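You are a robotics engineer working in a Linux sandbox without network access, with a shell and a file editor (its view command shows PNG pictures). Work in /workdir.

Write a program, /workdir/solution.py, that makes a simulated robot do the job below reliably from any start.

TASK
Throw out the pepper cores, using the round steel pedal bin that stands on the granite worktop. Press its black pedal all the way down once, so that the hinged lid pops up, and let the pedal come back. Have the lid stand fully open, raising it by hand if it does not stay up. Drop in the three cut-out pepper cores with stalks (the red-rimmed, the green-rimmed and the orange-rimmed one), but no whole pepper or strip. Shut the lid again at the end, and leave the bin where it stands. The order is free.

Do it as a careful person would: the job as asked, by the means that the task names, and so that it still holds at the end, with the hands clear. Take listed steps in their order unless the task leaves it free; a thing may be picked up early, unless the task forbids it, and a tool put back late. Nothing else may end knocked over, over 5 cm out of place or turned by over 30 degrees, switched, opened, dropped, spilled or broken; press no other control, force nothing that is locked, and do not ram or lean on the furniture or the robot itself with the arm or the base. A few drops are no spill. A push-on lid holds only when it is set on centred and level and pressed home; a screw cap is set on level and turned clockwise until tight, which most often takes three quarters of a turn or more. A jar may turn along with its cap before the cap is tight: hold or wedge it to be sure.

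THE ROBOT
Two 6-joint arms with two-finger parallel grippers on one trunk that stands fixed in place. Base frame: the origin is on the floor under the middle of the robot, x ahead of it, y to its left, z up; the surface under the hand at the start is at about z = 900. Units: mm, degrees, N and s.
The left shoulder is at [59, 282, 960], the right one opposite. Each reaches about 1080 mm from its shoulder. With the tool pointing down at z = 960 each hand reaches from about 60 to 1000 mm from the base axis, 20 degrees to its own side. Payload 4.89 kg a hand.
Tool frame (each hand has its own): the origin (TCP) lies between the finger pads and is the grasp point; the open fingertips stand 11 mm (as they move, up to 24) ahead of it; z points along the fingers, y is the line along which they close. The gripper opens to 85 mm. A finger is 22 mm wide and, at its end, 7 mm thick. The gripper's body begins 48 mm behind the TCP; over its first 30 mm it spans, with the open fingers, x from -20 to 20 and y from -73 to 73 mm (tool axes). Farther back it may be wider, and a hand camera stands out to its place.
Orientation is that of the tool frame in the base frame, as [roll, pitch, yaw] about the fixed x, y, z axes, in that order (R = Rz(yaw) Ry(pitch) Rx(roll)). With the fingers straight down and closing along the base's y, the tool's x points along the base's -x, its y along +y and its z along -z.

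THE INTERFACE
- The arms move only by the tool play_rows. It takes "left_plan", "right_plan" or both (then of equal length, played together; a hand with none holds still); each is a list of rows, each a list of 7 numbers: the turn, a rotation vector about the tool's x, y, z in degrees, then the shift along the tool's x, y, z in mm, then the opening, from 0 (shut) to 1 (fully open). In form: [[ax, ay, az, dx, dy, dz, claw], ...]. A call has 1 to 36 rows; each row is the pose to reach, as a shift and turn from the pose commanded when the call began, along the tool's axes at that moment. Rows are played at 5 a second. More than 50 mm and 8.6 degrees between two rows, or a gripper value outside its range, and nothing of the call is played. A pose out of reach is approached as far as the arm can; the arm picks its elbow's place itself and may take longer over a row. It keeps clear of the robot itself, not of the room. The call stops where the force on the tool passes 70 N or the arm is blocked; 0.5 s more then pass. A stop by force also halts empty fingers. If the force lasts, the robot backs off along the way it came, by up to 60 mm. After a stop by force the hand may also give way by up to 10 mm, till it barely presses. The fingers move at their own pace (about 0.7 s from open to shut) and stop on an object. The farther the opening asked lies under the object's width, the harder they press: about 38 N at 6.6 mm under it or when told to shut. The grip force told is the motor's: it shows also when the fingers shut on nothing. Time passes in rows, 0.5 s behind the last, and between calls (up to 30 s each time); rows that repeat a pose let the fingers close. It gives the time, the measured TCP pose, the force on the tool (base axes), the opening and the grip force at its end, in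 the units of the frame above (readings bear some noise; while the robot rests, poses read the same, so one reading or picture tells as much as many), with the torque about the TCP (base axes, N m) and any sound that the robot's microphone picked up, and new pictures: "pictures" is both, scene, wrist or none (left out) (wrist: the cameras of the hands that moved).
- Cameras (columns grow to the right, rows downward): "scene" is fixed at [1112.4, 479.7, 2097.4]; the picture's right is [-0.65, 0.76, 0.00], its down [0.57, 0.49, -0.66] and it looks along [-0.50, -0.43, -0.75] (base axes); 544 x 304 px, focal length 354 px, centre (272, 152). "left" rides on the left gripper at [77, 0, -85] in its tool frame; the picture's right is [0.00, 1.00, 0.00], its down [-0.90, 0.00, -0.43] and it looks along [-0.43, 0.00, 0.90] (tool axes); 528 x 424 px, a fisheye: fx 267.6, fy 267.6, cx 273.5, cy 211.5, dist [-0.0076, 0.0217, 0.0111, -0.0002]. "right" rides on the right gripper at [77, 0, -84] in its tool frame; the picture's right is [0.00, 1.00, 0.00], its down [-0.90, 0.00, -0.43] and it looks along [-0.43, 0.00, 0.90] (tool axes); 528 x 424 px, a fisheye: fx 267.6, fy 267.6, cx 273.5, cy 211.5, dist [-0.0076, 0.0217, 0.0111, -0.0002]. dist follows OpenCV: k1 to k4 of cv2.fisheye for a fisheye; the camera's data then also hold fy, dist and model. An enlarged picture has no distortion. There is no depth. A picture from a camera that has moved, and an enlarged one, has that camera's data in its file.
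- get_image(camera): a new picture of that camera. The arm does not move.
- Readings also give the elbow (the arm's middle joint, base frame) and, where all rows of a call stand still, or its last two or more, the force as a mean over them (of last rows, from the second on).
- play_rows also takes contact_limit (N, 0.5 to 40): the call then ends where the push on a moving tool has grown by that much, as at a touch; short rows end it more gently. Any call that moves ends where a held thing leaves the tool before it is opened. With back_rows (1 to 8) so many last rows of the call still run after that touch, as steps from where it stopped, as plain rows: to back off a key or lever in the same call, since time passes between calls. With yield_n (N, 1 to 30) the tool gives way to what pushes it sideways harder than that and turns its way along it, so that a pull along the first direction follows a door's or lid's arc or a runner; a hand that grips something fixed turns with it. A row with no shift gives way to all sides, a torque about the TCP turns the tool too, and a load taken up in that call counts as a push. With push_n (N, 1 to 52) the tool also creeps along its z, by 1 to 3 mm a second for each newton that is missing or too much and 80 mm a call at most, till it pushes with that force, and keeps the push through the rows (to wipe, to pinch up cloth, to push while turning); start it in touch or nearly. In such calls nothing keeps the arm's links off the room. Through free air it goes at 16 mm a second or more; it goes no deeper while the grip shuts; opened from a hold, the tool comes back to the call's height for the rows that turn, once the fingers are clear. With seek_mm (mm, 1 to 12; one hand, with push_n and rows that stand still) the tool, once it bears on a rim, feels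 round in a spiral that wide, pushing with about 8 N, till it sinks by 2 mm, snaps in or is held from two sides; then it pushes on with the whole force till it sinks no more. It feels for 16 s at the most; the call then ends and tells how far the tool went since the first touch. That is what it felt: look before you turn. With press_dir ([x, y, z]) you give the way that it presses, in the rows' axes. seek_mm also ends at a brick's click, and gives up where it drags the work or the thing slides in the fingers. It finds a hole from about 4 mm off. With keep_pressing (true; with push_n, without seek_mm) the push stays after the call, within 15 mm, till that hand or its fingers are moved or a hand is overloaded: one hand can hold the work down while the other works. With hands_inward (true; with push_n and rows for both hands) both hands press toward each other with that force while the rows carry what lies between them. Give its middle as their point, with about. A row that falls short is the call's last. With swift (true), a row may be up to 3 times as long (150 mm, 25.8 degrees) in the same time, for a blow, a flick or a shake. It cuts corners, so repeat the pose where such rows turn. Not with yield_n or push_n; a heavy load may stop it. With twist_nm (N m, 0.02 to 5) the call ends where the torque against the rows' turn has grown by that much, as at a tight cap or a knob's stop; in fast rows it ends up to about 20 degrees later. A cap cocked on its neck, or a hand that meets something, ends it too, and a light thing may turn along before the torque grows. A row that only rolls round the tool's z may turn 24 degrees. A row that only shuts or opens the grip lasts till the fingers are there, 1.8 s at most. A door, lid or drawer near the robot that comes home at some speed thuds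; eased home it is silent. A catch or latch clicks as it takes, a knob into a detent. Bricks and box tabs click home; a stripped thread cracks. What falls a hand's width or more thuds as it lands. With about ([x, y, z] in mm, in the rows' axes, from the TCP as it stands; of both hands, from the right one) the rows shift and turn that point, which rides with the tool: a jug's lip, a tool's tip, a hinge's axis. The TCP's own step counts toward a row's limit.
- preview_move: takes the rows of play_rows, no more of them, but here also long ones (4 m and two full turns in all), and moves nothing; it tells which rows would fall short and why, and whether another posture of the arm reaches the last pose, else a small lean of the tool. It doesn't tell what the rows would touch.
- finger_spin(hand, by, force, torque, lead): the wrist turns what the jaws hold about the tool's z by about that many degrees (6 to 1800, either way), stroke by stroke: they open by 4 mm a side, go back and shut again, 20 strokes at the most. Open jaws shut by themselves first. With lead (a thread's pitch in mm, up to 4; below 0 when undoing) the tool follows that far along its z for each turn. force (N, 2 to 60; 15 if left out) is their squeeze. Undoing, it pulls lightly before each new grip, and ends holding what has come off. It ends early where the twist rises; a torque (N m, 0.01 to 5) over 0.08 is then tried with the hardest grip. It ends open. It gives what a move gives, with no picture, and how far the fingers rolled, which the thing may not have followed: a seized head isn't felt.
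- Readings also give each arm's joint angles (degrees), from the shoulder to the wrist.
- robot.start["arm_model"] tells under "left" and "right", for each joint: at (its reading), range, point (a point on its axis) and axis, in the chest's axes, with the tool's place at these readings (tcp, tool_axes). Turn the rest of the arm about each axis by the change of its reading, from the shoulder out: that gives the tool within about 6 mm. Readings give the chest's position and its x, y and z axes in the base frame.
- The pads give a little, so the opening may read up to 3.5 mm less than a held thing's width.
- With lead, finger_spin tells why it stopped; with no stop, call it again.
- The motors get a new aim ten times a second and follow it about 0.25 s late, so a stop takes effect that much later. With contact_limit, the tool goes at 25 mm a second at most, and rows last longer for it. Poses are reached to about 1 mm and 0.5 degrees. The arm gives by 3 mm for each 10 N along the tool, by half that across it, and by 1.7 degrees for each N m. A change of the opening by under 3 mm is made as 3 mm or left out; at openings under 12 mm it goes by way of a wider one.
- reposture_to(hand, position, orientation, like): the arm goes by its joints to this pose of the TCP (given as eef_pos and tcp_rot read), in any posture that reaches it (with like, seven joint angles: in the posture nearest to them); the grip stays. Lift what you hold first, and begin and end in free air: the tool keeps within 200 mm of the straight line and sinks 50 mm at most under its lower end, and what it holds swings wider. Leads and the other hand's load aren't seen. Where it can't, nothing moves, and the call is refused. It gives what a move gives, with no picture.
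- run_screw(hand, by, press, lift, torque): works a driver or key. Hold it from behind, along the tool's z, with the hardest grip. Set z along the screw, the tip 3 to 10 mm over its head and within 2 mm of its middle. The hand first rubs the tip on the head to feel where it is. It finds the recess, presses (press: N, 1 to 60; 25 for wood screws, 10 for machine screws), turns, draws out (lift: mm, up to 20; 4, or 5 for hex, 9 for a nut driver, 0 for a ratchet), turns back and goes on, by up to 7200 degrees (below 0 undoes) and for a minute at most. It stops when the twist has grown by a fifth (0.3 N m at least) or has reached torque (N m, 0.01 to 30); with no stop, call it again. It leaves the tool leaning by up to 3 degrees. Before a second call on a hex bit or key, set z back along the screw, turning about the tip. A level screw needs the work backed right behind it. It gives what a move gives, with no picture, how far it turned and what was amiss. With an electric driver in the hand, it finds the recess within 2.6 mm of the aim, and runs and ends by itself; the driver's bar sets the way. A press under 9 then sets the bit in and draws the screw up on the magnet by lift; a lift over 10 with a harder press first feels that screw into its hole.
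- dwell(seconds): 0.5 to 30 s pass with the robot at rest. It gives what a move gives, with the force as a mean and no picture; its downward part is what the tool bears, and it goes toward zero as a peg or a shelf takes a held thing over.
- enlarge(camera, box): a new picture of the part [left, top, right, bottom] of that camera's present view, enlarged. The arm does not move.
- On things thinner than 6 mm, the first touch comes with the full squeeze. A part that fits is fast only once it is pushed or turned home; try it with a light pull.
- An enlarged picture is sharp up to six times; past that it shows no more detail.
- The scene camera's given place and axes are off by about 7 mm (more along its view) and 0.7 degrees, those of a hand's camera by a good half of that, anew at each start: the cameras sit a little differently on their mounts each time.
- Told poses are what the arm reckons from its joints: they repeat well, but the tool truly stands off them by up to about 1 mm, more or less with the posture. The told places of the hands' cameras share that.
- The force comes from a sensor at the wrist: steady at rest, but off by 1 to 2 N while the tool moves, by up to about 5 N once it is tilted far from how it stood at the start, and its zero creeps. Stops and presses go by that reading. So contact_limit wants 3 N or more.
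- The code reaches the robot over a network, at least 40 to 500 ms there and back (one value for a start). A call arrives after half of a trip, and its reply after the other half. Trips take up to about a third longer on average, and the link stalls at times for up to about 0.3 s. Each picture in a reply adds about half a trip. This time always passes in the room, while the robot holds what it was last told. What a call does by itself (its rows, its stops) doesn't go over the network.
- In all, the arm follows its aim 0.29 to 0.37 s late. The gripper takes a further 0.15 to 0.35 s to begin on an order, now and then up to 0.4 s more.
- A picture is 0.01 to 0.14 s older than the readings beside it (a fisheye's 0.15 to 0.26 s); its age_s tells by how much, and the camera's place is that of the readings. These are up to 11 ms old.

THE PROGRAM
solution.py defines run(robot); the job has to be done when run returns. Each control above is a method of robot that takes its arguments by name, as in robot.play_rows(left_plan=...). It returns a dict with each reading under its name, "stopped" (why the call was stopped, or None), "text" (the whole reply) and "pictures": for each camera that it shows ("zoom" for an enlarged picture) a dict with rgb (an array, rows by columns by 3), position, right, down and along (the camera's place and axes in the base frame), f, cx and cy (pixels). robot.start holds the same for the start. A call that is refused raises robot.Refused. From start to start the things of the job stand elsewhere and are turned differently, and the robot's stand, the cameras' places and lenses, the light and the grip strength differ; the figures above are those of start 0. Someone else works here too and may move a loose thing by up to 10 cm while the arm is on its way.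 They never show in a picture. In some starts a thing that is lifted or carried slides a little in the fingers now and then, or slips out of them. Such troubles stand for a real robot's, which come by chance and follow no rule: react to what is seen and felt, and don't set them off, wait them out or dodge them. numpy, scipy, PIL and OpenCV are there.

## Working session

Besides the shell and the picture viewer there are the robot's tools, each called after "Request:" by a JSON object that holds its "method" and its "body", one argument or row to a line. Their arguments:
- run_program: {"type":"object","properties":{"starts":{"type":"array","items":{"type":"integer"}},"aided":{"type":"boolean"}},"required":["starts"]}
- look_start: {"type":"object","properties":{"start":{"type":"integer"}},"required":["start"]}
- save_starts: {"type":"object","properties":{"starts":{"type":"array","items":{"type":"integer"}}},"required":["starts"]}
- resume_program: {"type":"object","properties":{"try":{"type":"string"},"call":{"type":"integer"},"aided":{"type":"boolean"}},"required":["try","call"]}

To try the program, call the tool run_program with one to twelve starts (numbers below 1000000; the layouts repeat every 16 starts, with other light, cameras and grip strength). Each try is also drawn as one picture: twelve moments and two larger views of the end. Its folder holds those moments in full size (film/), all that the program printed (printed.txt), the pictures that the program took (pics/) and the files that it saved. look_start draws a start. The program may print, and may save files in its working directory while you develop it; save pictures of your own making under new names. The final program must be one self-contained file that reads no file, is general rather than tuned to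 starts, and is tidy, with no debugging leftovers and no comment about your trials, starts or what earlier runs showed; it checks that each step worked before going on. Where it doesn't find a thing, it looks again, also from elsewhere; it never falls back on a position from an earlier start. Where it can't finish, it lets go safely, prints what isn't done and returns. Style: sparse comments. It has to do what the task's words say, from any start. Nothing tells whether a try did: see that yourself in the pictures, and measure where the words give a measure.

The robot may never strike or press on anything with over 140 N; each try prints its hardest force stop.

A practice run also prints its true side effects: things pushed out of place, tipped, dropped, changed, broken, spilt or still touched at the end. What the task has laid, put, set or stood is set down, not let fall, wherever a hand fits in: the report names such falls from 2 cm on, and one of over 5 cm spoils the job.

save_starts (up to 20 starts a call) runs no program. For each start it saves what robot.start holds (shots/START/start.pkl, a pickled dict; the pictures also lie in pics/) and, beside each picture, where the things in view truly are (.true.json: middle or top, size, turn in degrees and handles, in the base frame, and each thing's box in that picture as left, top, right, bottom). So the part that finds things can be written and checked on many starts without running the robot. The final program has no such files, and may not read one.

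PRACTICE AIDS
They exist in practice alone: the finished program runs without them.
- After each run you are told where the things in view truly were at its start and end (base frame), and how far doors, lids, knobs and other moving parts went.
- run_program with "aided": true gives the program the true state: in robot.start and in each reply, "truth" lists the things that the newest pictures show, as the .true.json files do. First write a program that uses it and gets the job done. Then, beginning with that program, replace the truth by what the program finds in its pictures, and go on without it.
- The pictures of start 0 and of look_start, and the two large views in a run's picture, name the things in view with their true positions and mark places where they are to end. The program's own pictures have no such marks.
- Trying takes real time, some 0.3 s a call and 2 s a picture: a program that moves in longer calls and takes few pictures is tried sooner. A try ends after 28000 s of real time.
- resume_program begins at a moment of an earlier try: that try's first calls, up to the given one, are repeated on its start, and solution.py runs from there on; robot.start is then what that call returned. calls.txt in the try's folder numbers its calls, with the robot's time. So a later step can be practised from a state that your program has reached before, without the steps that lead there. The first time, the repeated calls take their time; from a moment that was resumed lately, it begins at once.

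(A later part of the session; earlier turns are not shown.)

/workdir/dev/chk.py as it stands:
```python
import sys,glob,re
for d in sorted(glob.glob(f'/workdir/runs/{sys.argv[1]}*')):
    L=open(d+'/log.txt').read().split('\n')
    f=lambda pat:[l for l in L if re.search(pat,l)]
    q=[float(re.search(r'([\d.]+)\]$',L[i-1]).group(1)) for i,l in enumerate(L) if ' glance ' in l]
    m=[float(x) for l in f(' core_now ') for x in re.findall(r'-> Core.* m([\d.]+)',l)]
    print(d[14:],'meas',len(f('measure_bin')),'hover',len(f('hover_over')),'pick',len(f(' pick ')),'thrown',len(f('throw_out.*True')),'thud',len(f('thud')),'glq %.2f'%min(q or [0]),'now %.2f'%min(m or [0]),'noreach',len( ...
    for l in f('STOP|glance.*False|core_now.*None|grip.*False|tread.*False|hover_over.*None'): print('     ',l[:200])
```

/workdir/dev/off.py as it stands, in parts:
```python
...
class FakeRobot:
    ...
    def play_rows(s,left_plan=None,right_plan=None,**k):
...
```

Request:
{"method": "run_program", "body": {
  "starts": [160,161,162,163,164,165,166,167]
}}

```text
start 160: the program ran to its end; ended at 263 s after 155 calls; force stops 0; side effects: none; picture: runs/026_start160/film.png
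truly, at the start (base frame, mm): pedal middle [608.0, 288.0, 939.0], turned to -0.0 degrees (shut 0.0, open 6.0); pedal bin lid middle [716.0, 186.0, 1263.0], turned to -0.0 degrees (shut 0.0, open 94.0); red pepper core middle [865.0, -289.0, 917.0], turned -48.0 degrees; green pepper core middle [919.0, -215.0, 918.0], turned -7.0 degrees; orange pepper core middle [670.0, -85.0, 917.0], turned -89.0 degrees; lid middle [585.0, -305.0, 959.0], turned -178.0 degrees; lid middle [585.0, -185.0, 959.0], turned 178.0 degrees; food box middle [585.0, -305.0, 930.0], turned -178.0 degrees; food box middle [585.0, -185.0, 930.0], turned 178.0 degrees; pedal bin middle [717.0, 185.0, 1072.0], turned -133.0 degrees; kitchen scale middle [330.0, -350.0, 909.0], turned -180.0 degrees; green pepper strip middle [589.0, -478.0, 911.0], turned -98.0 degrees; green pepper strip middle [564.0, -496.0, 911.0], turned 104.0 degrees; kitchen scale tare button middle [275.0, -264.0, 919.0], slid to -0.0 (shut 0.0, open 2.0); freezer bag middle [565.0, 0.0, 957.0]; dinner plate middle [600.0, -490.0, 910.0], turned 90.0 degrees
truly, at the end (base frame, mm): pedal middle [606.0, 287.0, 939.0], turned to -0.0 degrees (shut 0.0, open 6.0); pedal bin lid middle [715.0, 185.0, 1263.0], turned to -0.0 degrees (shut 0.0, open 94.0); red pepper core middle [662.0, 201.0, 941.0], turned 130.0 degrees; green pepper core middle [756.0, 126.0, 943.0], turned -50.0 degrees; orange pepper core middle [777.0, 178.0, 941.0], turned -34.0 degrees
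truly, parts that move: pedal turns from 0 (shut) to 6 (open) degrees: -0 at the start, -0 to 6.5 on the way, -0 at the end; pedal bin lid turns from 0 (shut) to 94 (open) degrees: -0 at the start, -0 to 94 on the way, -0 at the end; kitchen scale tare button slides from 0 (shut) to 2 (open) mm: -0 at the start, -0 to -0 on the way, -0 at the end; top island drawer slides from 0 (shut) to 475 (open) mm: 0 at the start, 0 to 0 on the way, 0 at the end; second island drawer slides from 0 (shut) to 475 (open) mm: 0 at the start, 0 to 0 on the way, 0 at the end

start 161: the program ran to its end; ended at 262 s after 157 calls; force stops 0; side effects: none; picture: runs/026_start161/film.png
truly, at the start (base frame, mm): pedal middle [598.0, -260.0, 939.0], turned to -0.0 degrees (shut 0.0, open 6.0); pedal bin lid middle [747.0, -266.0, 1263.0], turned to -0.0 degrees (shut 0.0, open 94.0); red pepper core middle [604.0, 59.0, 917.0], turned -168.0 degrees; green pepper core middle [485.0, 261.0, 918.0], turned -179.0 degrees; orange pepper core middle [605.0, 269.0, 917.0], turned -13.0 degrees; red bell pepper middle [480.0, 398.0, 936.0], turned -70.0 degrees; green bell pepper middle [575.0, 414.0, 934.0], turned 105.0 degrees; pedal bin middle [748.0, -266.0, 1072.0], turned -92.0 degrees; lid middle [765.0, 255.0, 959.0], turned 2.0 degrees; lid middle [765.0, 135.0, 959.0], turned -2.0 degrees; food box middle [765.0, 255.0, 930.0], turned 2.0 degrees; red pepper strip middle [710.0, 444.0, 912.0], turned -102.0 degrees; food box middle [765.0, 135.0, 930.0], turned -2.0 degrees; red pepper strip middle [735.0, 452.0, 911.0], turned -81.0 degrees; flat paper towel middle [530.0, 555.0, 900.0], its own corners [[421.0, 619.0, 900.0], [429.0, 480.0, 900.0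], [639.0, 491.0, 900.0], [631.0, 630.0, 900.0]], 100% lying open; green pepper strip middle [761.0, 428.0, 911.0], turned 82.0 degrees
truly, at the end (base frame, mm): pedal middle [598.0, -263.0, 939.0], turned to -0.0 degrees (shut 0.0, open 6.0); pedal bin lid middle [747.0, -267.0, 1263.0], turned to -0.0 degrees (shut 0.0, open 94.0); orange pepper core middle [757.0, -306.0, 941.0], turned -83.0 degrees
truly, parts that move: pedal turns from 0 (shut) to 6 (open) degrees: -0 at the start, -0 to 6.5 on the way, -0 at the end; pedal bin lid turns from 0 (shut) to 94 (open) degrees: -0 at the start, -0 to 94 on the way, -0 at the end; top island drawer slides from 0 (shut) to 475 (open) mm: 0 at the start, 0 to 0 on the way, 0 at the end

start 162: the program ran to its end; ended at 317 s after 159 calls; force stops 0; side effects: none; picture: runs/026_start162/film.png
truly, at the start (base frame, mm): pedal middle [630.0, 188.0, 939.0], turned to -0.0 degrees (shut 0.0, open 6.0); pedal bin lid middle [779.0, 190.0, 1263.0], turned to -0.0 degrees (shut 0.0, open 94.0); red pepper core middle [770.0, -154.0, 917.0], turned 36.0 degrees; green pepper core middle [907.0, -207.0, 918.0], turned -56.0 degrees; orange pepper core middle [765.0, 6.0, 917.0], turned 0.0 degrees; lid middle [585.0, -205.0, 959.0], turned -178.0 degrees; food box middle [585.0, -205.0, 930.0], turned -178.0 degrees; freezer bag middle [565.0, 100.0, 957.0]; lid middle [585.0, -85.0, 959.0], turned 178.0 degrees; green pepper strip middle [589.0, -378.0, 911.0], turned -98.0 degrees; green pepper strip middle [564.0, -396.0, 911.0], turned 104.0 degrees; dinner plate middle [600.0, -390.0, 910.0], turned 90.0 degrees; red pepper strip middle [615.0, -402.0, 911.0], turned 99.0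 degrees; red pepper strip middle [640.0, -394.0, 912.0], turned 78.0 degrees; spinner crank middle [330.0, -543.0, 1051.0], turned to 0.0 degrees (shut 0.0, open 360.0); kitchen scale middle [330.0, -250.0, 909.0], turned -180.0 degrees
truly, at the end (base frame, mm): pedal middle [630.0, 191.0, 939.0], turned to -0.0 degrees (shut 0.0, open 6.0); pedal bin lid middle [779.0, 191.0, 1263.0], turned to -0.0 degrees (shut 0.0, open 94.0); spinner crank middle [330.0, -543.0, 1051.0], turned to 0.0 degrees (shut 0.0, open 360.0); salad spinner lid middle [330.0, -550.0, 1030.0], turned 90.0 degrees
truly, parts that move: pedal turns from 0 (shut) to 6 (open) degrees: -0 at the start, -0 to 6.5 on the way, -0 at the end; pedal bin lid turns from 0 (shut) to 94 (open) degrees: -0 at the start, -0 to 94 on the way, -0 at the end; spinner crank turns from 0 (shut) to 360 (open) degrees: 0 at the start, 0 to 0 on the way, 0 at the end; second island drawer slides from 0 (shut) to 475 (open) mm: 0 at the start, 0 to 0 on the way, 0 at the end

start 163: the program ran to its end; ended at 320 s after 155 calls; force stops 0; side effects: none; picture: runs/026_start163/film.png
truly, at the start (base frame, mm): pedal middle [779.0, 65.0, 939.0], turned to -0.0 degrees (shut 0.0, open 6.0); pedal bin lid middle [828.0, -76.0, 1263.0], turned to -0.0 degrees (shut 0.0, open 94.0); red pepper core middle [781.0, -384.0, 917.0], turned 58.0 degrees; green pepper core middle [715.0, -293.0, 918.0], turned 109.0 degrees; orange pepper core middle [906.0, -346.0, 917.0], turned 70.0 degrees; freezer bag middle [615.0, -250.0, 957.0]; lid middle [635.0, -435.0, 959.0], turned 178.0 degrees; food box middle [635.0, -435.0, 930.0], turned 178.0 degrees; lid middle [635.0, -555.0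, 959.0], turned -178.0 degrees; food box middle [635.0, -555.0, 930.0], turned -178.0 degrees; kitchen scale tare button middle [325.0, -514.0, 919.0], slid to -0.0 (shut 0.0, open 2.0)
truly, at the end (base frame, mm): pedal middle [779.0, 65.0, 939.0], turned to -0.0 degrees (shut 0.0, open 6.0); pedal bin lid middle [827.0, -76.0, 1263.0], turned to -0.0 degrees (shut 0.0, open 94.0); red pepper core middle [787.0, 5.0, 941.0], turned -7.0 degrees; green pepper core middle [827.0, -20.0, 940.0], turned -164.0 degrees
truly, parts that move: pedal turns from 0 (shut) to 6 (open) degrees: -0 at the start, -0 to 6.5 on the way, -0 at the end; pedal bin lid turns from 0 (shut) to 94 (open) degrees: -0 at the start, -0 to 94 on the way, -0 at the end; kitchen scale tare button slides from 0 (shut) to 2 (open) mm: -0 at the start, -0 to -0 on the way, -0 at the end; top island drawer slides from 0 (shut) to 475 (open) mm: 0 at the start, 0 to 0 on the way, 0 at the end; second island drawer slides from 0 (shut) to 475 (open) mm: 0 at the start, 0 to 0 on the way, 0 at the end; right island cupboard door turns from 0 (shut) to 108 (open) degrees: 0 at the start, 0 to 0 on the way, 0 at the end

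start 164: the program ran to its end; ended at 307 s after 161 calls; force stops 0; side effects: none; picture: runs/026_start164/film.png
truly, at the start (base frame, mm): pedal middle [783.0, -229.0, 939.0], turned to -0.0 degrees (shut 0.0, open 6.0); pedal bin lid middle [823.0, -86.0, 1263.0], turned to -0.0 degrees (shut 0.0, open 94.0); red pepper core middle [880.0, 151.0, 917.0], turned -112.0 degrees; green pepper core middle [830.0, 303.0, 918.0], turned 15.0 degrees; orange pepper core middle [719.0, 129.0, 917.0], turned -171.0 degrees; red bell pepper middle [730.0, 448.0, 936.0], turned -70.0 degrees; pedal bin middle [823.0, -85.0, 1072.0], turned -16.0 degrees
truly, at the end (base frame, mm): pedal middle [775.0, -229.0, 939.0], turned to -0.0 degrees (shut 0.0, open 6.0); pedal bin lid middle [820.0, -87.0, 1263.0], turned to -0.0 degrees (shut 0.0, open 94.0); red pepper core middle [852.0, -164.0, 941.0], turned -70.0 degrees; bin top [820.0, -86.0, 924.0], turned -17.0 degrees; green pepper core middle [853.0, -105.0, 940.0], turned 61.0 degrees; orange pepper core middle [909.0, -51.0, 940.0], turned 124.0 degrees
truly, parts that move: pedal turns from 0 (shut) to 6 (open) degrees: -0 at the start, -0 to 6.5 on the way, -0 at the end; pedal bin lid turns from 0 (shut) to 94 (open) degrees: -0 at the start, -0 to 94 on the way, -0 at the end

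start 165: the program ran to its end; ended at 272 s after 157 calls; force stops 0; side effects: none; picture: runs/026_start165/film.png
truly, at the start (base frame, mm): pedal middle [716.0, -87.0, 939.0], turned to -0.0 degrees (shut 0.0, open 6.0); pedal bin lid middle [794.0, -213.0, 1263.0], turned to -0.0 degrees (shut 0.0, open 94.0); red pepper core middle [703.0, 54.0, 917.0], turned -158.0 degrees; green pepper core middle [815.0, 221.0, 918.0], turned 99.0 degrees; orange pepper core middle [721.0, 162.0, 917.0], turned 150.0 degrees; red bell pepper middle [730.0, 348.0, 936.0], turned -70.0 degrees; pedal bin middle [795.0, -214.0, 1072.0], turned -148.0 degrees; green bell pepper middle [825.0, 364.0, 934.0], turned 105.0 degrees
truly, at the end (base frame, mm): pedal middle [714.0, -87.0, 939.0], turned to -0.0 degrees (shut 0.0, open 6.0); pedal bin lid middle [794.0, -213.0, 1263.0], turned to -0.0 degrees (shut 0.0, open 94.0); red pepper core middle [703.0, -200.0, 944.0], turned 71.0 degrees
truly, parts that move: pedal turns from 0 (shut) to 6 (open) degrees: -0 at the start, -0 to 6.5 on the way, -0 at the end; pedal bin lid turns from 0 (shut) to 94 (open) degrees: -0 at the start, -0 to 94 on the way, -0 at the end; right island cupboard door turns from 0 (shut) to 108 (open) degrees: 0 at the start, 0 to 0 on the way, 0 at the end

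start 166: the program ran to its end; ended at 298 s after 162 calls; force stops 0; side effects: none; picture: runs/026_start166/film.png
truly, at the start (base frame, mm): pedal middle [494.0, -149.0, 939.0], turned to -0.0 degrees (shut 0.0, open 6.0); pedal bin lid middle [617.0, -232.0, 1263.0], turned to -0.0 degrees (shut 0.0, open 94.0); red pepper core middle [456.0, 78.0, 917.0], turned -3.0 degrees; green pepper core middle [502.0, 258.0, 918.0], turned -82.0 degrees; orange pepper core middle [538.0, 111.0, 917.0], turned 108.0 degrees; red bell pepper middle [480.0, 398.0, 936.0], turned -70.0 degrees; green bell pepper middle [575.0, 414.0, 934.0], turned 105.0 degrees; pedal bin middle [618.0, -233.0, 1072.0], turned -124.0 degrees; lid middle [765.0, 255.0, 959.0], turned 2.0 degrees; lid middle [765.0, 135.0, 959.0], turned -2.0 degrees; food box middle [765.0, 255.0, 930.0], turned 2.0 degrees; red pepper strip middle [710.0, 444.0, 912.0], turned -102.0 degrees; food box middle [765.0, 135.0, 930.0], turned -2.0 degrees; red pepper strip middle [735.0, 452.0, 911.0], turned -81.0 degrees; flat paper towel middle [530.0, 555.0, 900.0], its own corners [[421.0, 619.0, 900.0], [429.0, 480.0, 900.0], [639.0, 491.0, 900.0], [631.0, 630.0, 900.0]], 100% lying open; green pepper strip middle [761.0, 428.0, 911.0], turned 82.0 degrees
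truly, at the end (base frame, mm): pedal middle [493.0, -150.0, 939.0], turned to -0.0 degrees (shut 0.0, open 6.0); pedal bin lid middle [617.0, -233.0, 1263.0], turned to -0.0 degrees (shut 0.0, open 94.0); orange pepper core middle [597.0, -304.0, 941.0], turned -141.0 degrees
truly, parts that move: pedal turns from 0 (shut) to 6 (open) degrees: -0 at the start, -0 to 6.5 on the way, -0 at the end; pedal bin lid turns from 0 (shut) to 94 (open) degrees: -0 at the start, -0 to 94 on the way, -0 at the end

start 167: the program ran to its end; ended at 263 s after 152 calls; force stops 0; side effects: none; picture: runs/026_start167/film.png
truly, at the start (base frame, mm): pedal middle [596.0, -198.0, 939.0], turned to -0.0 degrees (shut 0.0, open 6.0); pedal bin lid middle [730.0, -264.0, 1263.0], turned to -0.0 degrees (shut 0.0, open 94.0); red pepper core middle [542.0, 271.0, 917.0], turned 176.0 degrees; green pepper core middle [514.0, 95.0, 918.0], turned -131.0 degrees; orange pepper core middle [439.0, 219.0, 917.0], turned -172.0 degrees; red bell pepper middle [480.0, 398.0, 936.0], turned -70.0 degrees; green bell pepper middle [575.0, 414.0, 934.0], turned 105.0 degrees; pedal bin middle [731.0, -264.0, 1072.0], turned -116.0 degrees; lid middle [765.0, 255.0, 959.0], turned 2.0 degrees; lid middle [765.0, 135.0, 959.0], turned -2.0 degrees; food box middle [765.0, 255.0, 930.0], turned 2.0 degrees; red pepper strip middle [710.0, 444.0, 912.0], turned -102.0 degrees; food box middle [765.0, 135.0, 930.0], turned -2.0 degrees; red pepper strip middle [735.0, 452.0, 911.0], turned -81.0 degrees; flat paper towel middle [530.0, 555.0, 900.0], its own corners [[421.0, 619.0, 900.0], [429.0, 480.0, 900.0], [639.0, 491.0, 900.0], [631.0, 630.0, 900.0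]], 100% lying open; green pepper strip middle [761.0, 428.0, 911.0], turned 82.0 degrees
truly, at the end (base frame, mm): pedal middle [596.0, -199.0, 939.0], turned to -0.0 degrees (shut 0.0, open 6.0); pedal bin lid middle [730.0, -264.0, 1263.0], turned to -0.0 degrees (shut 0.0, open 94.0); red pepper core middle [818.0, -270.0, 942.0], turned -11.0 degrees
truly, parts that move: pedal turns from 0 (shut) to 6 (open) degrees: -0 at the start, -0 to 6.5 on the way, -0 at the end; pedal bin lid turns from 0 (shut) to 94 (open) degrees: -0 at the start, -0 to 94 on the way, -0 at the end; top island drawer slides from 0 (shut) to 475 (open) mm: 0 at the start, 0 to 0 on the way, 0 at the end
```

```bash
cd /workdir && python3 dev/chk.py 026; ls runs/026_start162 runs/026_start162/film; cat runs/026_start162/log.txt | cut -c1-220
```

```text
026_start160 meas 1 hover 3 pick 3 thrown 3 thud 3 glq 0.67 now 0.68 noreach 0 262.6 cpu 19 
      125.0 !! STOP right [672.  -85.4 929.1] [ 0.3 -0.2 -0.2] 40.4 2.0 stopped in row 4 (right hand): the held thing left the tool; the commanded pose is now the measured one ['stopped in row 4 (right hand
      171.1 !! STOP right [ 860.7 -291.6  929.8] [ 0.1 -0.4  0.7] 42.4 0.9 stopped in row 4 (right hand): the held thing left the tool; the commanded pose is now the measured one ['stopped in row 4 (right h
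026_start161 meas 1 hover 3 pick 3 thrown 3 thud 4 glq 0.66 now 0.91 noreach 0 261.5 cpu 18 
      126.2 !! STOP left [604.5  60.2 926.2] [ 0.4 -0.4  1. ] 38.4 25.1 stopped in row 4 (left hand): the held thing left the tool; the commanded pose is now the measured one ['stopped in row 4 (left hand):
      170.2 !! STOP left [486.6 260.2 926.1] [ 0.1 -0.5 -0.4] 42.5 0.0 stopped in row 4 (left hand): the held thing left the tool; the commanded pose is now the measured one ['stopped in row 4 (left hand): 
      215.5 !! STOP left [603.5 267.8 925.7] [-0.2 -0.3 -0.5] 40.8 2.4 stopped in row 4 (left hand): the held thing left the tool; the commanded pose is now the measured one ['stopped in row 4 (left hand): 
026_start162 meas 1 hover 3 pick 3 thrown 3 thud 3 glq 0.56 now 0.82 noreach 0 316.9 cpu 19 
      140.9 !! STOP right [ 768.6 -157.8  925.7] [0.4 0.3 0.4] 42.0 0.9 stopped in row 4 (right hand): the held thing left the tool; the commanded pose is now the measured one ['stopped in row 4 (right hand
026_start163 meas 1 hover 3 pick 3 thrown 3 thud 3 glq 0.65 now 0.85 noreach 0 319.8 cpu 19 
      149.5 !! STOP right [ 782.4 -383.7  926.2] [ 0.6 -0.7  0.4] 43.3 0.0 stopped in row 4 (right hand): the held thing left the tool; the commanded pose is now the measured one ['stopped in row 4 (right h
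      266.1 !! STOP right [ 716.3 -295.3  929.5] [ 0.1 -0.3  0.6] 42.5 0.1 stopped in row 4 (right hand): the held thing left the tool; the commanded pose is now the measured one ['stopped in row 4 (right h
026_start164 meas 1 hover 3 pick 3 thrown 3 thud 3 glq 0.64 now 0.82 noreach 1 307.1 cpu 21 
      251.2 !! STOP left [827.2 301.5 927.8] [ 0.1 -0.1  0.8] 48.8 1.1 stopped in row 4 (left hand): the held thing left the tool; the commanded pose is now the measured one ['stopped in row 4 (left hand): 
026_start165 meas 1 hover 3 pick 3 thrown 3 thud 3 glq 0.64 now 0.78 noreach 0 272.2 cpu 18 
026_start166 meas 1 hover 3 pick 3 thrown 3 thud 3 glq 0.59 now 0.87 noreach 8 297.3 cpu 17 
026_start167 meas 1 hover 3 pick 3 thrown 3 thud 3 glq 0.64 now 0.84 noreach 0 263.3 cpu 16 
      121.2 !! STOP left [438.5 222.5 928.8] [-0.2  0.4  0.7] 44.1 1.6 stopped in row 4 (left hand): the held thing left the tool; the commanded pose is now the measured one ['stopped in row 4 (left hand): 
      171.4 !! STOP left [509.6  93.4 926.2] [0.4 0.3 1.7] 38.9 16.8 stopped in row 4 (left hand): the held thing left the tool; the commanded pose is now the measured one ['stopped in row 4 (left hand): th
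runs/026_start162:
calls.txt
film
film.png
log.txt
pics
printed.txt
rec.json
solution.py

runs/026_start162/film:
00_0s.png
01_19s.png
02_37s.png
03_64s.png
04_78s.png
05_101s.png
06_133s.png
07_153s.png
08_203s.png
09_244s.png
10_289s.png
11_317s.png
5.4 look 1 left
5.4 look 2 right
5.4 look 3 scene
5.4 fit  -> [Bin(773.6 189.9 7.7 lid -0.0), 0.74]
5.4 fit  -> [Bin(778.2 191.9 -19.9 lid 0.0), 0.64]
5.4 fit  -> [Bin(766.7 196.6 -3.1 lid 0.0), 0.50]
13.1 look 4 left
17.8 look 5 left
22.5 look 6 left
22.5 look 7 right
22.5 look 8 scene
22.5 fit  -> [Bin(779.8 189.0 -5.2 lid -0.0), 0.75]
22.5 fit  -> [Bin(779.7 188.8 6.9 lid -0.0), 0.75]
22.5 fit  -> [Bin(805.5 197.1 29.8 lid -0.0), 0.32]
22.5 fit  -> [Bin(769.5 198.8 -2.4 lid 0.0), 0.57]
22.5 fit  -> [Bin(779.4 189.2 180.1 lid 0.0), 0.69]
22.5 fit  -> [Bin(779.4 189.2 180.1 lid 0.1), 0.70]
22.5 measure_bin [] -> [Vleft, Vleft, Vleft, Vright, Vscene]
22.5 note [[Vleft, Vright, Vscene, Vleft, Vleft, Vleft, Vright, Vscene]] -> [Core(red [ 766. -156.  917.] 35 m0.88), Core(orange [760.   2. 917.] 0 m0.84), Core(green [ 894. -206.  917.] 290 m0.70), Core(orange [762.   2
33.4 park [right] -> True
37.0 look 9 left
37.0 look 10 scene
37.0 fit  -> [Bin(778.9 187.8 179.7 lid 0.3), 0.69]
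37.0 glance [left] -> True
37.0 bin_unchanged [left] -> True
49.4 .. left [619.8 219.2 945. ] [-0.5 -1.1  7.3] 0.0 30.0  ['heard: click']
65.3 tread [left, pose[620. 219. 970.] z[ 0.24 -0.41 -0.88]] -> True
71.4 look 11 left
71.4 look 12 scene
71.4 fit  -> [Bin(779.5 187.8 179.7 lid 0.4), 0.69]
71.4 glance [left] -> True
71.4 press_pedal [] -> None
71.4 park [right] -> False
77.4 look 13 left
77.4 look 14 scene
77.4 fit  -> [Bin(778.9 189.0 180.1 lid 0.1), 0.73]
77.4 glance [left] -> True
77.4 bin_unchanged [left] -> True
83.2 engage_lid [1] -> [plan left, 0]
106.1 look 15 left
106.1 look 16 scene
106.1 fit  -> [Bin(779.7 188.1 179.6 lid 94.0), 0.66]
106.1 glance [left] -> True
106.1 leave_lid [left, 94.00] -> None
111.7 hover_over [[ 774. -154.  917.]] -> right
111.7 look 17 right
111.7 note [[Vright]] -> [Core(orange [764.   4. 917.] 355 m0.93), Core(red [ 768. -156.  917.] 35 m0.90), Core(green [ 904. -208.  917.] 300 m0.82)]
111.7 next_core [] -> Core(red [ 768. -156.  917.] 35 m0.90)
115.6 look 18 right
115.6 core_now [right, Core(red [ 768. -156.  917.] 35 m0.90)] -> Core(red [ 768. -158.  917.] 35 m0.91)
118.5 look 19 right
118.5 core_now [right, Core(red [ 768. -158.  917.] 35 m0.91)] -> Core(red [ 768. -158.  917.] 35 m0.89)
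125.4 lower [Grasp(right pose[ 768. -158.  926.] z[ 0.  0. -1.] y[-0.57  0.82  0.  ] gap 70)] -> True
140.9 !! STOP right [ 768.6 -157.8  925.7] [0.4 0.3 0.4] 42.0 0.9 stopped in row 4 (right hand): the held thing left the tool; the commanded pose is now the measured one ['stopped in row 4 (right hand): the held thing le
143.4 grip [right] -> True
147.7 pick [Core(red [ 768. -156.  917.] 35 m0.90)] -> Grasp(right pose[ 768. -158.  926.] z[ 0.  0. -1.] y[-0.57  0.82  0.  ] gap 70)
151.8 look 20 right
151.8 look 21 scene
151.8 fit  -> [Bin(778.9 189.1 179.5 lid 94.3), 0.56]
151.8 glance [right] -> True
151.8 bin_unchanged [right] -> True
158.1 .. right [ 735.6  169.4 1264.1] [-0.7  0.1  1.2] 66.4 0.0  ['heard: thud']
159.9 throw_out [right] -> True
164.6 park [right] -> True
170.9 hover_over [[764.   4. 917.]] -> left
170.9 look 22 left
170.9 note [[Vleft]] -> [Core(orange [764.   4. 917.] 0 m0.90)]
170.9 next_core [] -> Core(orange [764.   4. 917.] 0 m0.90)
177.6 park [left] -> True
182.0 look 23 right
182.0 core_now [right, Core(orange [764.   4. 917.] 0 m0.90)] -> Core(orange [762.   4. 917.] 355 m0.89)
185.0 look 24 right
185.0 core_now [right, Core(orange [762.   4. 917.] 355 m0.89)] -> Core(orange [762.   2. 917.] 350 m0.88)
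191.8 lower [Grasp(right pose[760.   2. 929.] z[ 0.15  0.15 -0.98] y[-0.27  0.96  0.1 ] gap 70)] -> True
208.4 grip [right] -> True
212.8 pick [Core(orange [764.   4. 917.] 0 m0.90)] -> Grasp(right pose[760.   2. 929.] z[ 0.15  0.15 -0.98] y[-0.27  0.96  0.1 ] gap 70)
217.1 look 25 right
217.1 look 26 scene
217.1 fit  -> [Bin(779.0 189.0 179.5 lid 94.1), 0.62]
217.1 glance [right] -> True
217.1 bin_unchanged [right] -> True
223.4 .. right [ 735.4  169.7 1265.3] [-0.1  0.   1.7] 66.4 0.1  ['heard: thud']
225.3 throw_out [right] -> True
229.4 hover_over [[ 910. -204.  917.]] -> right
229.4 look 27 right
229.4 note [[Vright]] -> [Core(green [ 904. -208.  917.] 300 m0.85)]
229.4 next_core [] -> Core(green [ 904. -208.  917.] 300 m0.85)
234.1 look 28 right
234.1 core_now [right, Core(green [ 904. -208.  917.] 300 m0.85)] -> Core(green [ 906. -206.  917.] 295 m0.87)
237.1 look 29 right
237.1 core_now [right, Core(green [ 906. -206.  917.] 295 m0.87)] -> Core(green [ 906. -206.  917.] 300 m0.82)
243.9 lower [Grasp(right pose[ 903. -205.  930.] z[ 0.2  -0.05 -0.98] y[0.85 0.5  0.15] gap 70)] -> True
261.4 grip [right] -> True
265.7 pick [Core(green [ 904. -208.  917.] 300 m0.85)] -> Grasp(right pose[ 903. -205.  930.] z[ 0.2  -0.05 -0.98] y[0.85 0.5  0.15] gap 70)
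271.1 look 30 right
271.1 look 31 scene
271.1 fit  -> [Bin(779.8 189.4 180.2 lid 93.5), 0.67]
271.1 glance [right] -> True
271.1 bin_unchanged [right] -> True
277.6 .. right [ 749.6  157.7 1264.3] [0.7 0.1 0.9] 66.4 0.1  ['heard: thud']
279.3 throw_out [right] -> True
284.6 park [right] -> True
288.8 look 32 left
288.8 look 33 scene
288.8 fit  -> [Bin(780.3 187.8 179.6 lid 93.9), 0.66]
288.8 glance [left] -> True
288.8 bin_unchanged [left] -> True
294.6 engage_lid [-1] -> [plan left, 31]
309.1 look 34 left
309.1 look 35 scene
309.1 fit  -> [Bin(778.8 189.7 179.4 lid 0.1), 0.72]
309.1 glance [left] -> True
309.1 leave_lid [left, 0.00] -> None
316.9 park [left] -> True
316.9 park [right] -> False
316.9 cpu 19
```

View /workdir/runs/026_start162/film.png

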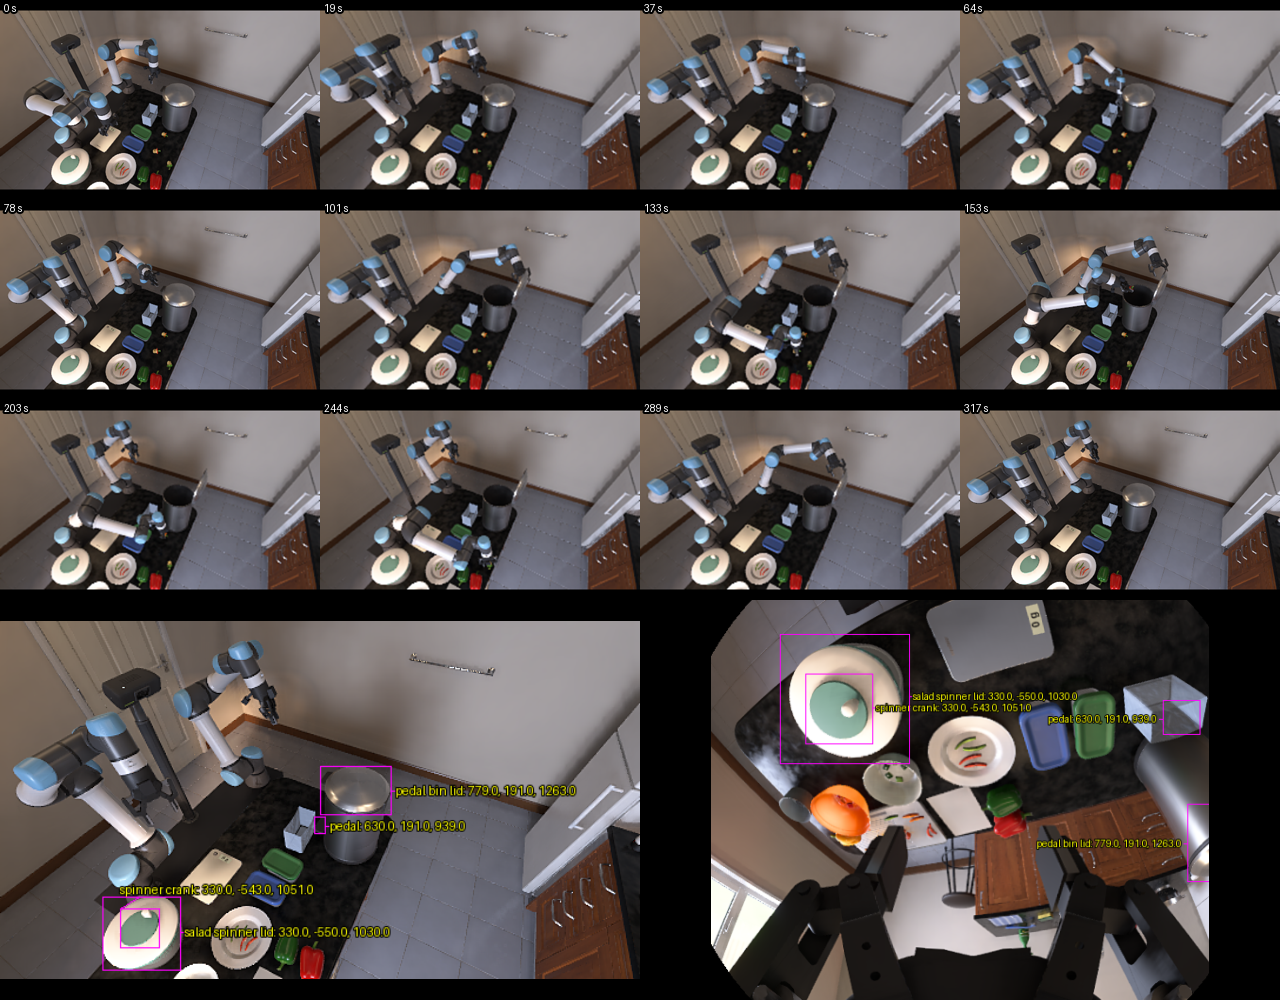

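```bash
cd /workdir && grep -n -B2 -A2 -E "thud|click|STOP" runs/026_start161/log.txt | cut -c1-200; echo; grep -h "no reach" runs/026_start166/log.txt | cut -c1-220; grep -c thud runs/02[02]*/log.txt
```

```text
24-32.3 glance [right] -> True
25-32.3 bin_unchanged [right] -> True
26:43.1 .. right [ 581.2 -259.2  945.9] [-0.7 -1.7  7.6] 0.0 31.4  ['heard: click']
27:60.9 .. right [ 580.7 -258.5  971.4] [-1.  -0.7 -1.4] 0.0 29.0  ['heard: thud']
28-60.9 tread [right, pose[ 581. -258.  970.] z[ 0.47 -0.02 -0.88]] -> True
29-66.3 look 11 right
--
53-107.0 core_now [left, Core(red [604.  60. 917.] 190 m0.92)] -> Core(red [606.  60. 917.] 190 m0.91)
54-113.3 lower [Grasp(left pose[604.  60. 926.] z[ 0.  0. -1.] y[-0.17  0.98  0.  ] gap 70)] -> True
55:126.2 !! STOP left [604.5  60.2 926.2] [ 0.4 -0.4  1. ] 38.4 25.1 stopped in row 4 (left hand): the held thing left the tool; the commanded pose is now the measured one ['stopped in row 4 (left han
56-126.2 grip [left] -> True
57-132.0 grip [left] -> True
--
62-135.8 glance [left] -> True
63-135.8 bin_unchanged [left] -> True
64:140.6 .. left [ 704.3 -242.7 1265. ] [ 2.  -0.7  0.4] 66.0 0.0  ['heard: thud']
65-142.1 throw_out [left] -> True
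66-146.3 hover_over [[482. 262. 917.]] -> left
--
73-151.1 core_now [left, Core(green [486. 260. 917.] 180 m0.93)] -> Core(green [488. 260. 917.] 180 m0.91)
74-157.4 lower [Grasp(left pose[486. 260. 926.] z[ 0.  0. -1.] y[0. 1. 0.] gap 70)] -> True
75:170.2 !! STOP left [486.6 260.2 926.1] [ 0.1 -0.5 -0.4] 42.5 0.0 stopped in row 4 (left hand): the held thing left the tool; the commanded pose is now the measured one ['stopped in row 4 (left hand
76-172.0 grip [left] -> True
77-175.8 pick [Core(green [484. 260. 917.] 180 m0.92)] -> Grasp(left pose[486. 260. 926.] z[ 0.  0. -1.] y[0. 1. 0.] gap 70)
--
81-180.4 glance [left] -> True
82-180.4 bin_unchanged [left] -> True
83:185.3 .. left [ 704.1 -242.7 1265.1] [ 1.9 -0.6  0.3] 66.0 0.0  ['heard: thud']
84-186.8 throw_out [left] -> True
85-191.1 hover_over [[600. 268. 917.]] -> left
--
92-196.0 core_now [left, Core(orange [604. 268. 917.] 350 m0.93)] -> Core(orange [606. 268. 917.] 350 m0.93)
93-202.2 lower [Grasp(left pose[604. 268. 926.] z[ 0.  0. -1.] y[0.17 0.98 0.  ] gap 70)] -> True
94:215.5 !! STOP left [603.5 267.8 925.7] [-0.2 -0.3 -0.5] 40.8 2.4 stopped in row 4 (left hand): the held thing left the tool; the commanded pose is now the measured one ['stopped in row 4 (left hand
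95-217.2 grip [left] -> True
96-221.1 pick [Core(orange [604. 270. 917.] 350 m0.94)] -> Grasp(left pose[604. 268. 926.] z[ 0.  0. -1.] y[0.17 0.98 0.  ] gap 70)
--
100-225.5 glance [left] -> True
101-225.5 bin_unchanged [left] -> True
102:230.4 .. left [ 704.3 -243.1 1265.1] [ 1.5 -1.1  0.3] 66.3 0.1  ['heard: thud']
103-231.9 throw_out [left] -> True
104-236.5 park [left] -> True

162.1 !! no reach travel left hand would fall short: row 23, 24, 25, 26, 27, 28, 29, 30, 31, 32, 33, 34, 35, 36 (row 23: joint 6 at its end (1 is at the shoulder); short by 2.0 mm and 156.0 degre
162.1 !! no reach travel left hand would fall short: row 21, 22, 23, 24, 25, 26, 27, 28, 29, 30, 31, 32, 33, 34, 35, 36 (row 21: joint 6 at its end (1 is at the shoulder); short by 1.0 mm and 166
162.1 !! no reach travel left hand would fall short: row 23, 24, 25, 26, 27, 28, 29, 30, 31, 32, 33, 34, 35, 36 (row 23: joint 6 at its end (1 is at the shoulder); short by 1.0 mm and 157.0 degre
162.1 !! no reach travel left hand would fall short: row 23, 24, 25, 26, 27, 28, 29, 30, 31, 32, 33, 34, 35, 36 (row 23: joint 6 at its end (1 is at the shoulder); short by 2.0 mm and 154.0 degre
162.1 !! no reach travel left hand would fall short: row 23, 24, 25, 26, 27, 28, 29, 30, 31, 32, 33, 34, 35, 36 (row 23: joint 6 at its end (1 is at the shoulder); short by 2.0 mm and 163.0 degre
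162.1 !! no reach travel left hand would fall short: row 21, 22, 23, 24, 25, 26, 27, 28, 29, 30, 31, 32, 33, 34, 35, 36 (row 21: joint 6 at its end (1 is at the shoulder); short by 2.0 mm and 162
162.1 !! no reach travel left hand would fall short: row 23, 24, 25, 26, 27, 28, 29, 30, 31, 32, 33, 34, 35, 36 (row 23: joint 6 at its end (1 is at the shoulder); short by 2.0 mm and 154.0 degre
162.1 !! no reach travel left hand would fall short: row 22, 23, 24, 25, 26, 27, 28, 29, 30, 31, 32, 33, 34, 35, 36 (row 22: joint 6 at its end (1 is at the shoulder); short by 1.0 mm and 156.0 d
runs/020_start32/log.txt:3
runs/020_start33/log.txt:1
runs/020_start35/log.txt:3
runs/020_start36/log.txt:3
runs/020_start37/log.txt:3
runs/020_start38/log.txt:3
runs/020_start39/log.txt:3
runs/020_start40/log.txt:3
runs/022_start1001/log.txt:3
runs/022_start2010/log.txt:3
runs/022_start3003/log.txt:3
runs/022_start40012/log.txt:3
runs/022_start50013/log.txt:3
runs/022_start600014/log.txt:3
runs/022_start70015/log.txt:3
runs/022_start80001/log.txt:3
```

```bash
cd /workdir && ls runs | cut -d_ -f1 | uniq -c | tr '\n' ' '; echo; grep -rIl -i -E "crush|dent|spoil" runs/*/printed.txt runs/*/calls.txt | head; sed -n 45,75p runs/026_start161/calls.txt | cut -c1-250; cat dev/x4.py | head -60
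```

```text
      1 002       2 003       1 004       2 005       2 006       2 007       1 008       2 009       1 010       1 011       1 012       1 013       8 014       1 015       1 016       8 017       1 018       1 019       8 020       4 021       8 022       1 023       1 024       4 025       8 026 
45 84.3 s play_rows
46 85.9 s play_rows
47 87.4 s play_rows
48 88.9 s play_rows
49 90.5 s play_rows
50 92.0 s play_rows
51 93.5 s play_rows
52 95.7 s play_rows
53 98.0 s play_rows
54 98.1 s get_image
55 98.2 s get_image
56 98.9 s preview_move
57 102.2 s play_rows
58 102.3 s get_image
59 103.3 s preview_move
60 104.9 s play_rows
61 105.0 s preview_move
62 105.0 s get_image
63 107.0 s play_rows
64 107.1 s get_image
65 113.3 s play_rows
66 115.0 s play_rows
67 116.6 s play_rows
68 118.1 s play_rows
69 119.7 s play_rows
70 121.2 s play_rows
71 122.7 s play_rows
72 124.3 s play_rows
73 126.2 s play_rows
74 128.1 s play_rows
75 130.1 s play_rows


def run(robot):
    import json
    j = Job(robot); m = j.mover
    th = {t['name']: t for t in robot.start['truth']}
    rec = []
    def look(cam):
        o = robot.get_image(camera=cam)
        for t in o['truth']:
            th[t['name']] = t
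        rec.append(dict(cam=cam, tag=j.tag, things=json.loads(json.dumps(th)), pose=[v.tolist() for v in m.pose(cam)] if cam != 'scene' else None, gap=m.width(cam) if cam != 'scene' else 0))
        json.dump(rec, open('rec.json', 'w'))
        return o['pictures'][cam]
    j.look = look
    play = robot.play_rows
    joints = []
    real = m.play
    def logged(hand, poses, gap=None, **k):
        q = m.arms[hand].inverse(*poses)
        r = real(hand, poses, gap, **k)
        joints.append(dict(t=m.state['time_s'], hand=hand, q=np.round(q).tolist(), read=m.state[hand + '_joint angles']))
        json.dump(joints, open('joints.json', 'w'))
        return r
    m.play = logged
    j.tag = 'survey'; j.survey()
    m.bin = _true_bin(dict(truth=th.values()))
    h = j.nearest_hands([0, m.bin.y])[0]
    j.tag = 'bin'; j.bin_views(h)
    j.tag = 'pedal'; j.press_pedal()
    j.tag = 'open'; j.open_lid(); look('scene')
    for name in ('red', 'green', 'orange'):
        for attempt in range(3):
            t = th[name + ' pepper core']
            j.tag = 'hover ' + name
            h = j.hover_over(np.array(t['centre']))
            look(h)
            t = th[name + ' pepper core']
            j.tag = 'pick ' + name
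            h = j.pick(Core(np.array(t['centre']) * [1, 1, 0] + Z * 917, t['yaw']))
            if h:
                j.tag = 'drop ' + name
                j.throw_out(h)
                break
    j.tag = 'peek'; j.peek()
    j.tag = 'binopen'; j.bin_views(j.nearest_hands([0, m.bin.y])[0])
    j.tag = 'shut'; j.shut_lid()
    for h in HANDS:
        m.park(h)
    j.tag = 'end'; look('scene')
```

```bash
cd /workdir && cat > solution.py <<'E'
def run(robot):
    gap = 62.0
    for k in range(12):
        r = robot.play_rows(left_plan=[[0, 0, 0, 0, 0, 0, gap / 85]] * 4)
        print(round(gap, 1), r['left_width'], r['left_grip_force'], (r['stopped'] or '')[:40])
        if r['left_grip_force'] >= 7:
            break
        gap -= 3.2
    for k in range(3):
        r = robot.dwell(seconds=0.5)
        print('dwell', r['left_width'], r['left_grip_force'])
E
```

```text
(no output)
```

Request:
{"method": "resume_program", "body": {
  "try": "026_start161",
  "call": 65
}}

```text
start 161: the program ran to its end; ended at 131 s after 12 calls; force stops 0; side effects: core is still touched; picture: runs/027_start161/film.png
truly, at the start (base frame, mm): pedal middle [598.0, -260.0, 939.0], turned to -0.0 degrees (shut 0.0, open 6.0); pedal bin lid middle [747.0, -266.0, 1263.0], turned to -0.0 degrees (shut 0.0, open 94.0); red pepper core middle [604.0, 59.0, 917.0], turned -168.0 degrees; green pepper core middle [485.0, 261.0, 918.0], turned -179.0 degrees; orange pepper core middle [605.0, 269.0, 917.0], turned -13.0 degrees; red bell pepper middle [480.0, 398.0, 936.0], turned -70.0 degrees; green bell pepper middle [575.0, 414.0, 934.0], turned 105.0 degrees; pedal bin middle [748.0, -266.0, 1072.0], turned -92.0 degrees; lid middle [765.0, 255.0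, 959.0], turned 2.0 degrees; lid middle [765.0, 135.0, 959.0], turned -2.0 degrees; food box middle [765.0, 255.0, 930.0], turned 2.0 degrees; red pepper strip middle [710.0, 444.0, 912.0], turned -102.0 degrees; food box middle [765.0, 135.0, 930.0], turned -2.0 degrees; red pepper strip middle [735.0, 452.0, 911.0], turned -81.0 degrees; flat paper towel middle [530.0, 555.0, 900.0], its own corners [[421.0, 619.0, 900.0], [429.0, 480.0, 900.0], [639.0, 491.0, 900.0], [631.0, 630.0, 900.0]], 100% lying open; green pepper strip middle [761.0, 428.0, 911.0], turned 82.0 degrees
truly, at the end (base frame, mm): pedal middle [598.0, -262.0, 939.0], turned to -0.0 degrees (shut 0.0, open 6.0); pedal bin lid middle [896.0, -271.0, 1374.0], turned to 94.0 degrees (shut 0.0, open 94.0); red pepper core middle [604.0, 61.0, 917.0], turned -169.0 degrees; bin top [748.0, -267.0, 924.0], turned -92.0 degrees; green pepper core middle [485.0, 261.0, 918.0], turned -179.0 degrees; orange pepper core middle [605.0, 269.0, 917.0], turned -13.0 degrees; food box middle [765.0, 135.0, 930.0], turned -2.0 degrees; lid middle [765.0, 135.0, 959.0], turned -2.0 degrees; freezer bag middle [785.0, -50.0, 957.0]; food box middle [765.0, 255.0, 930.0], turned 2.0 degrees; lid middle [765.0, 255.0, 959.0], turned 2.0 degrees; green bell pepper middle [575.0, 414.0, 934.0], turned 105.0 degrees; pedal bin middle [748.0, -267.0, 1072.0], turned -92.0 degrees; red bell pepper middle [480.0, 398.0, 936.0], turned -70.0 degrees; red pepper strip middle [710.0, 444.0, 912.0], turned -102.0 degrees; green pepper strip middle [761.0, 428.0, 911.0], turned 82.0 degrees
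truly, parts that move: pedal turns from 0 (shut) to 6 (open) degrees: -0 at the start, -0 to 6.5 on the way, -0 at the end; pedal bin lid turns from 0 (shut) to 94 (open) degrees: -0 at the start, -0 to 94 on the way, 94 at the end
62.0 62.6 0.1 
58.8 59.2 0.1 
55.6 55.1 0.1 
52.4 52.4 0.0 
49.2 49.3 0.1 
46.0 46.2 0.1 
42.8 43.2 0.1 
39.6 40.5 2.5 stopped in row 4 (left hand): the held t
36.4 39.1 8.7 
dwell 39.1 8.6
dwell 39.1 9.0
dwell 39.1 8.6
```

```bash
cd /workdir && cat > solution.py <<'E'
def run(robot):
    gap = 49.2
    for k in range(12):
        r = robot.play_rows(left_plan=[[0, 0, 0, 0, 0, 0, gap / 85]] * 4)
        print(round(gap, 1), r['left_width'], r['left_grip_force'], (r['stopped'] or '')[:40])
        if r['left_grip_force'] >= 21:
            break
        gap -= 3.2
    r = robot.dwell(seconds=10)
    print('dwell', r['left_width'], r['left_grip_force'])
    robot.play_rows(left_plan=[[0, 0, 0, 0, 0, 0, 70 / 85]] * 6)
    robot.play_rows(left_plan=[[0, 0, 0, 0, 0, -20 * k, 70 / 85] for k in range(1, 5)])
E
```

```text
(no output)
```

Request:
{"method": "resume_program", "body": {
  "try": "026_start161",
  "call": 65
}}

```text
start 161: the program ran to its end; ended at 138 s after 9 calls; force stops 0; side effects: none; picture: runs/028_start161/film.png
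truly, at the start (base frame, mm): pedal middle [598.0, -260.0, 939.0], turned to -0.0 degrees (shut 0.0, open 6.0); pedal bin lid middle [747.0, -266.0, 1263.0], turned to -0.0 degrees (shut 0.0, open 94.0); red pepper core middle [604.0, 59.0, 917.0], turned -168.0 degrees; green pepper core middle [485.0, 261.0, 918.0], turned -179.0 degrees; orange pepper core middle [605.0, 269.0, 917.0], turned -13.0 degrees; red bell pepper middle [480.0, 398.0, 936.0], turned -70.0 degrees; green bell pepper middle [575.0, 414.0, 934.0], turned 105.0 degrees; pedal bin middle [748.0, -266.0, 1072.0], turned -92.0 degrees; lid middle [765.0, 255.0, 959.0], turned 2.0 degrees; lid middle [765.0, 135.0, 959.0], turned -2.0 degrees; food box middle [765.0, 255.0, 930.0], turned 2.0 degrees; red pepper strip middle [710.0, 444.0, 912.0], turned -102.0 degrees; food box middle [765.0, 135.0, 930.0], turned -2.0 degrees; red pepper strip middle [735.0, 452.0, 911.0], turned -81.0 degrees; flat paper towel middle [530.0, 555.0, 900.0], its own corners [[421.0, 619.0, 900.0], [429.0, 480.0, 900.0], [639.0, 491.0, 900.0], [631.0, 630.0, 900.0]], 100% lying open; green pepper strip middle [761.0, 428.0, 911.0], turned 82.0 degrees
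truly, at the end (base frame, mm): pedal middle [598.0, -262.0, 939.0], turned to -0.0 degrees (shut 0.0, open 6.0); pedal bin lid middle [896.0, -271.0, 1374.0], turned to 94.0 degrees (shut 0.0, open 94.0); red pepper core middle [604.0, 61.0, 917.0], turned -169.0 degrees; bin top [748.0, -267.0, 924.0], turned -92.0 degrees; green pepper core middle [485.0, 261.0, 918.0], turned -179.0 degrees; orange pepper core middle [605.0, 269.0, 917.0], turned -13.0 degrees; lid middle [765.0, 135.0, 959.0], turned -2.0 degrees; food box middle [765.0, 135.0, 930.0], turned -2.0 degrees; freezer bag middle [785.0, -50.0, 957.0]; lid middle [765.0, 255.0, 959.0], turned 2.0 degrees; food box middle [765.0, 255.0, 930.0], turned 2.0 degrees; green bell pepper middle [575.0, 414.0, 934.0], turned 105.0 degrees; pedal bin middle [748.0, -267.0, 1072.0], turned -92.0 degrees; red bell pepper middle [480.0, 398.0, 936.0], turned -70.0 degrees; red pepper strip middle [710.0, 444.0, 912.0], turned -102.0 degrees; green pepper strip middle [761.0, 428.0, 911.0], turned 82.0 degrees
truly, parts that move: pedal turns from 0 (shut) to 6 (open) degrees: -0 at the start, -0 to -0 on the way, -0 at the end; pedal bin lid turns from 0 (shut) to 94 (open) degrees: -0 at the start, -0 to 94 on the way, 94 at the end
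49.2 49.3 0.1 
46.0 46.2 0.1 
42.8 43.2 0.1 
39.6 40.8 3.8 
36.4 39.4 13.7 
33.2 38.4 21.6 
dwell 38.4 20.7
```

```bash
cd /workdir && sed -i 's/>= 21/>= 32/' solution.py
```

```text
(no output)
```

Request:
{"method": "resume_program", "body": {
  "try": "026_start161",
  "call": 65
}}

```text
start 161: the program ran to its end; ended at 142 s after 11 calls; force stops 0; side effects: core broken; picture: runs/029_start161/film.png
truly, at the start (base frame, mm): pedal middle [598.0, -260.0, 939.0], turned to -0.0 degrees (shut 0.0, open 6.0); pedal bin lid middle [747.0, -266.0, 1263.0], turned to -0.0 degrees (shut 0.0, open 94.0); red pepper core middle [604.0, 59.0, 917.0], turned -168.0 degrees; green pepper core middle [485.0, 261.0, 918.0], turned -179.0 degrees; orange pepper core middle [605.0, 269.0, 917.0], turned -13.0 degrees; red bell pepper middle [480.0, 398.0, 936.0], turned -70.0 degrees; green bell pepper middle [575.0, 414.0, 934.0], turned 105.0 degrees; pedal bin middle [748.0, -266.0, 1072.0], turned -92.0 degrees; lid middle [765.0, 255.0, 959.0], turned 2.0 degrees; lid middle [765.0, 135.0, 959.0], turned -2.0 degrees; food box middle [765.0, 255.0, 930.0], turned 2.0 degrees; red pepper strip middle [710.0, 444.0, 912.0], turned -102.0 degrees; food box middle [765.0, 135.0, 930.0], turned -2.0 degrees; red pepper strip middle [735.0, 452.0, 911.0], turned -81.0 degrees; flat paper towel middle [530.0, 555.0, 900.0], its own corners [[421.0, 619.0, 900.0], [429.0, 480.0, 900.0], [639.0, 491.0, 900.0], [631.0, 630.0, 900.0]], 100% lying open; green pepper strip middle [761.0, 428.0, 911.0], turned 82.0 degrees
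truly, at the end (base frame, mm): pedal middle [598.0, -262.0, 939.0], turned to -0.0 degrees (shut 0.0, open 6.0); pedal bin lid middle [896.0, -271.0, 1374.0], turned to 94.0 degrees (shut 0.0, open 94.0); red pepper core middle [604.0, 61.0, 917.0], turned -169.0 degrees; bin top [748.0, -267.0, 924.0], turned -92.0 degrees; green pepper core middle [485.0, 261.0, 918.0], turned -179.0 degrees; orange pepper core middle [605.0, 269.0, 917.0], turned -13.0 degrees; lid middle [765.0, 135.0, 959.0], turned -2.0 degrees; food box middle [765.0, 135.0, 930.0], turned -2.0 degrees; freezer bag middle [785.0, -50.0, 957.0]; lid middle [765.0, 255.0, 959.0], turned 2.0 degrees; food box middle [765.0, 255.0, 930.0], turned 2.0 degrees; green bell pepper middle [575.0, 414.0, 934.0], turned 105.0 degrees; pedal bin middle [748.0, -267.0, 1072.0], turned -92.0 degrees; red bell pepper middle [480.0, 398.0, 936.0], turned -70.0 degrees; red pepper strip middle [710.0, 444.0, 912.0], turned -102.0 degrees; green pepper strip middle [761.0, 428.0, 911.0], turned 82.0 degrees
truly, parts that move: pedal turns from 0 (shut) to 6 (open) degrees: -0 at the start, -0 to -0 on the way, -0 at the end; pedal bin lid turns from 0 (shut) to 94 (open) degrees: -0 at the start, -0 to 94 on the way, 94 at the end
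49.2 49.3 0.1 
46.0 46.2 0.1 
42.8 43.2 0.1 
39.6 40.8 3.8 
36.4 39.4 13.7 
33.2 38.4 21.6 
30.0 36.4 25.9 
26.8 35.4 34.2 
dwell 34.7 33.8
```

```bash
cd /workdir && sed -i 's/>= 32/>= 24/' solution.py
```

```text
(no output)
```

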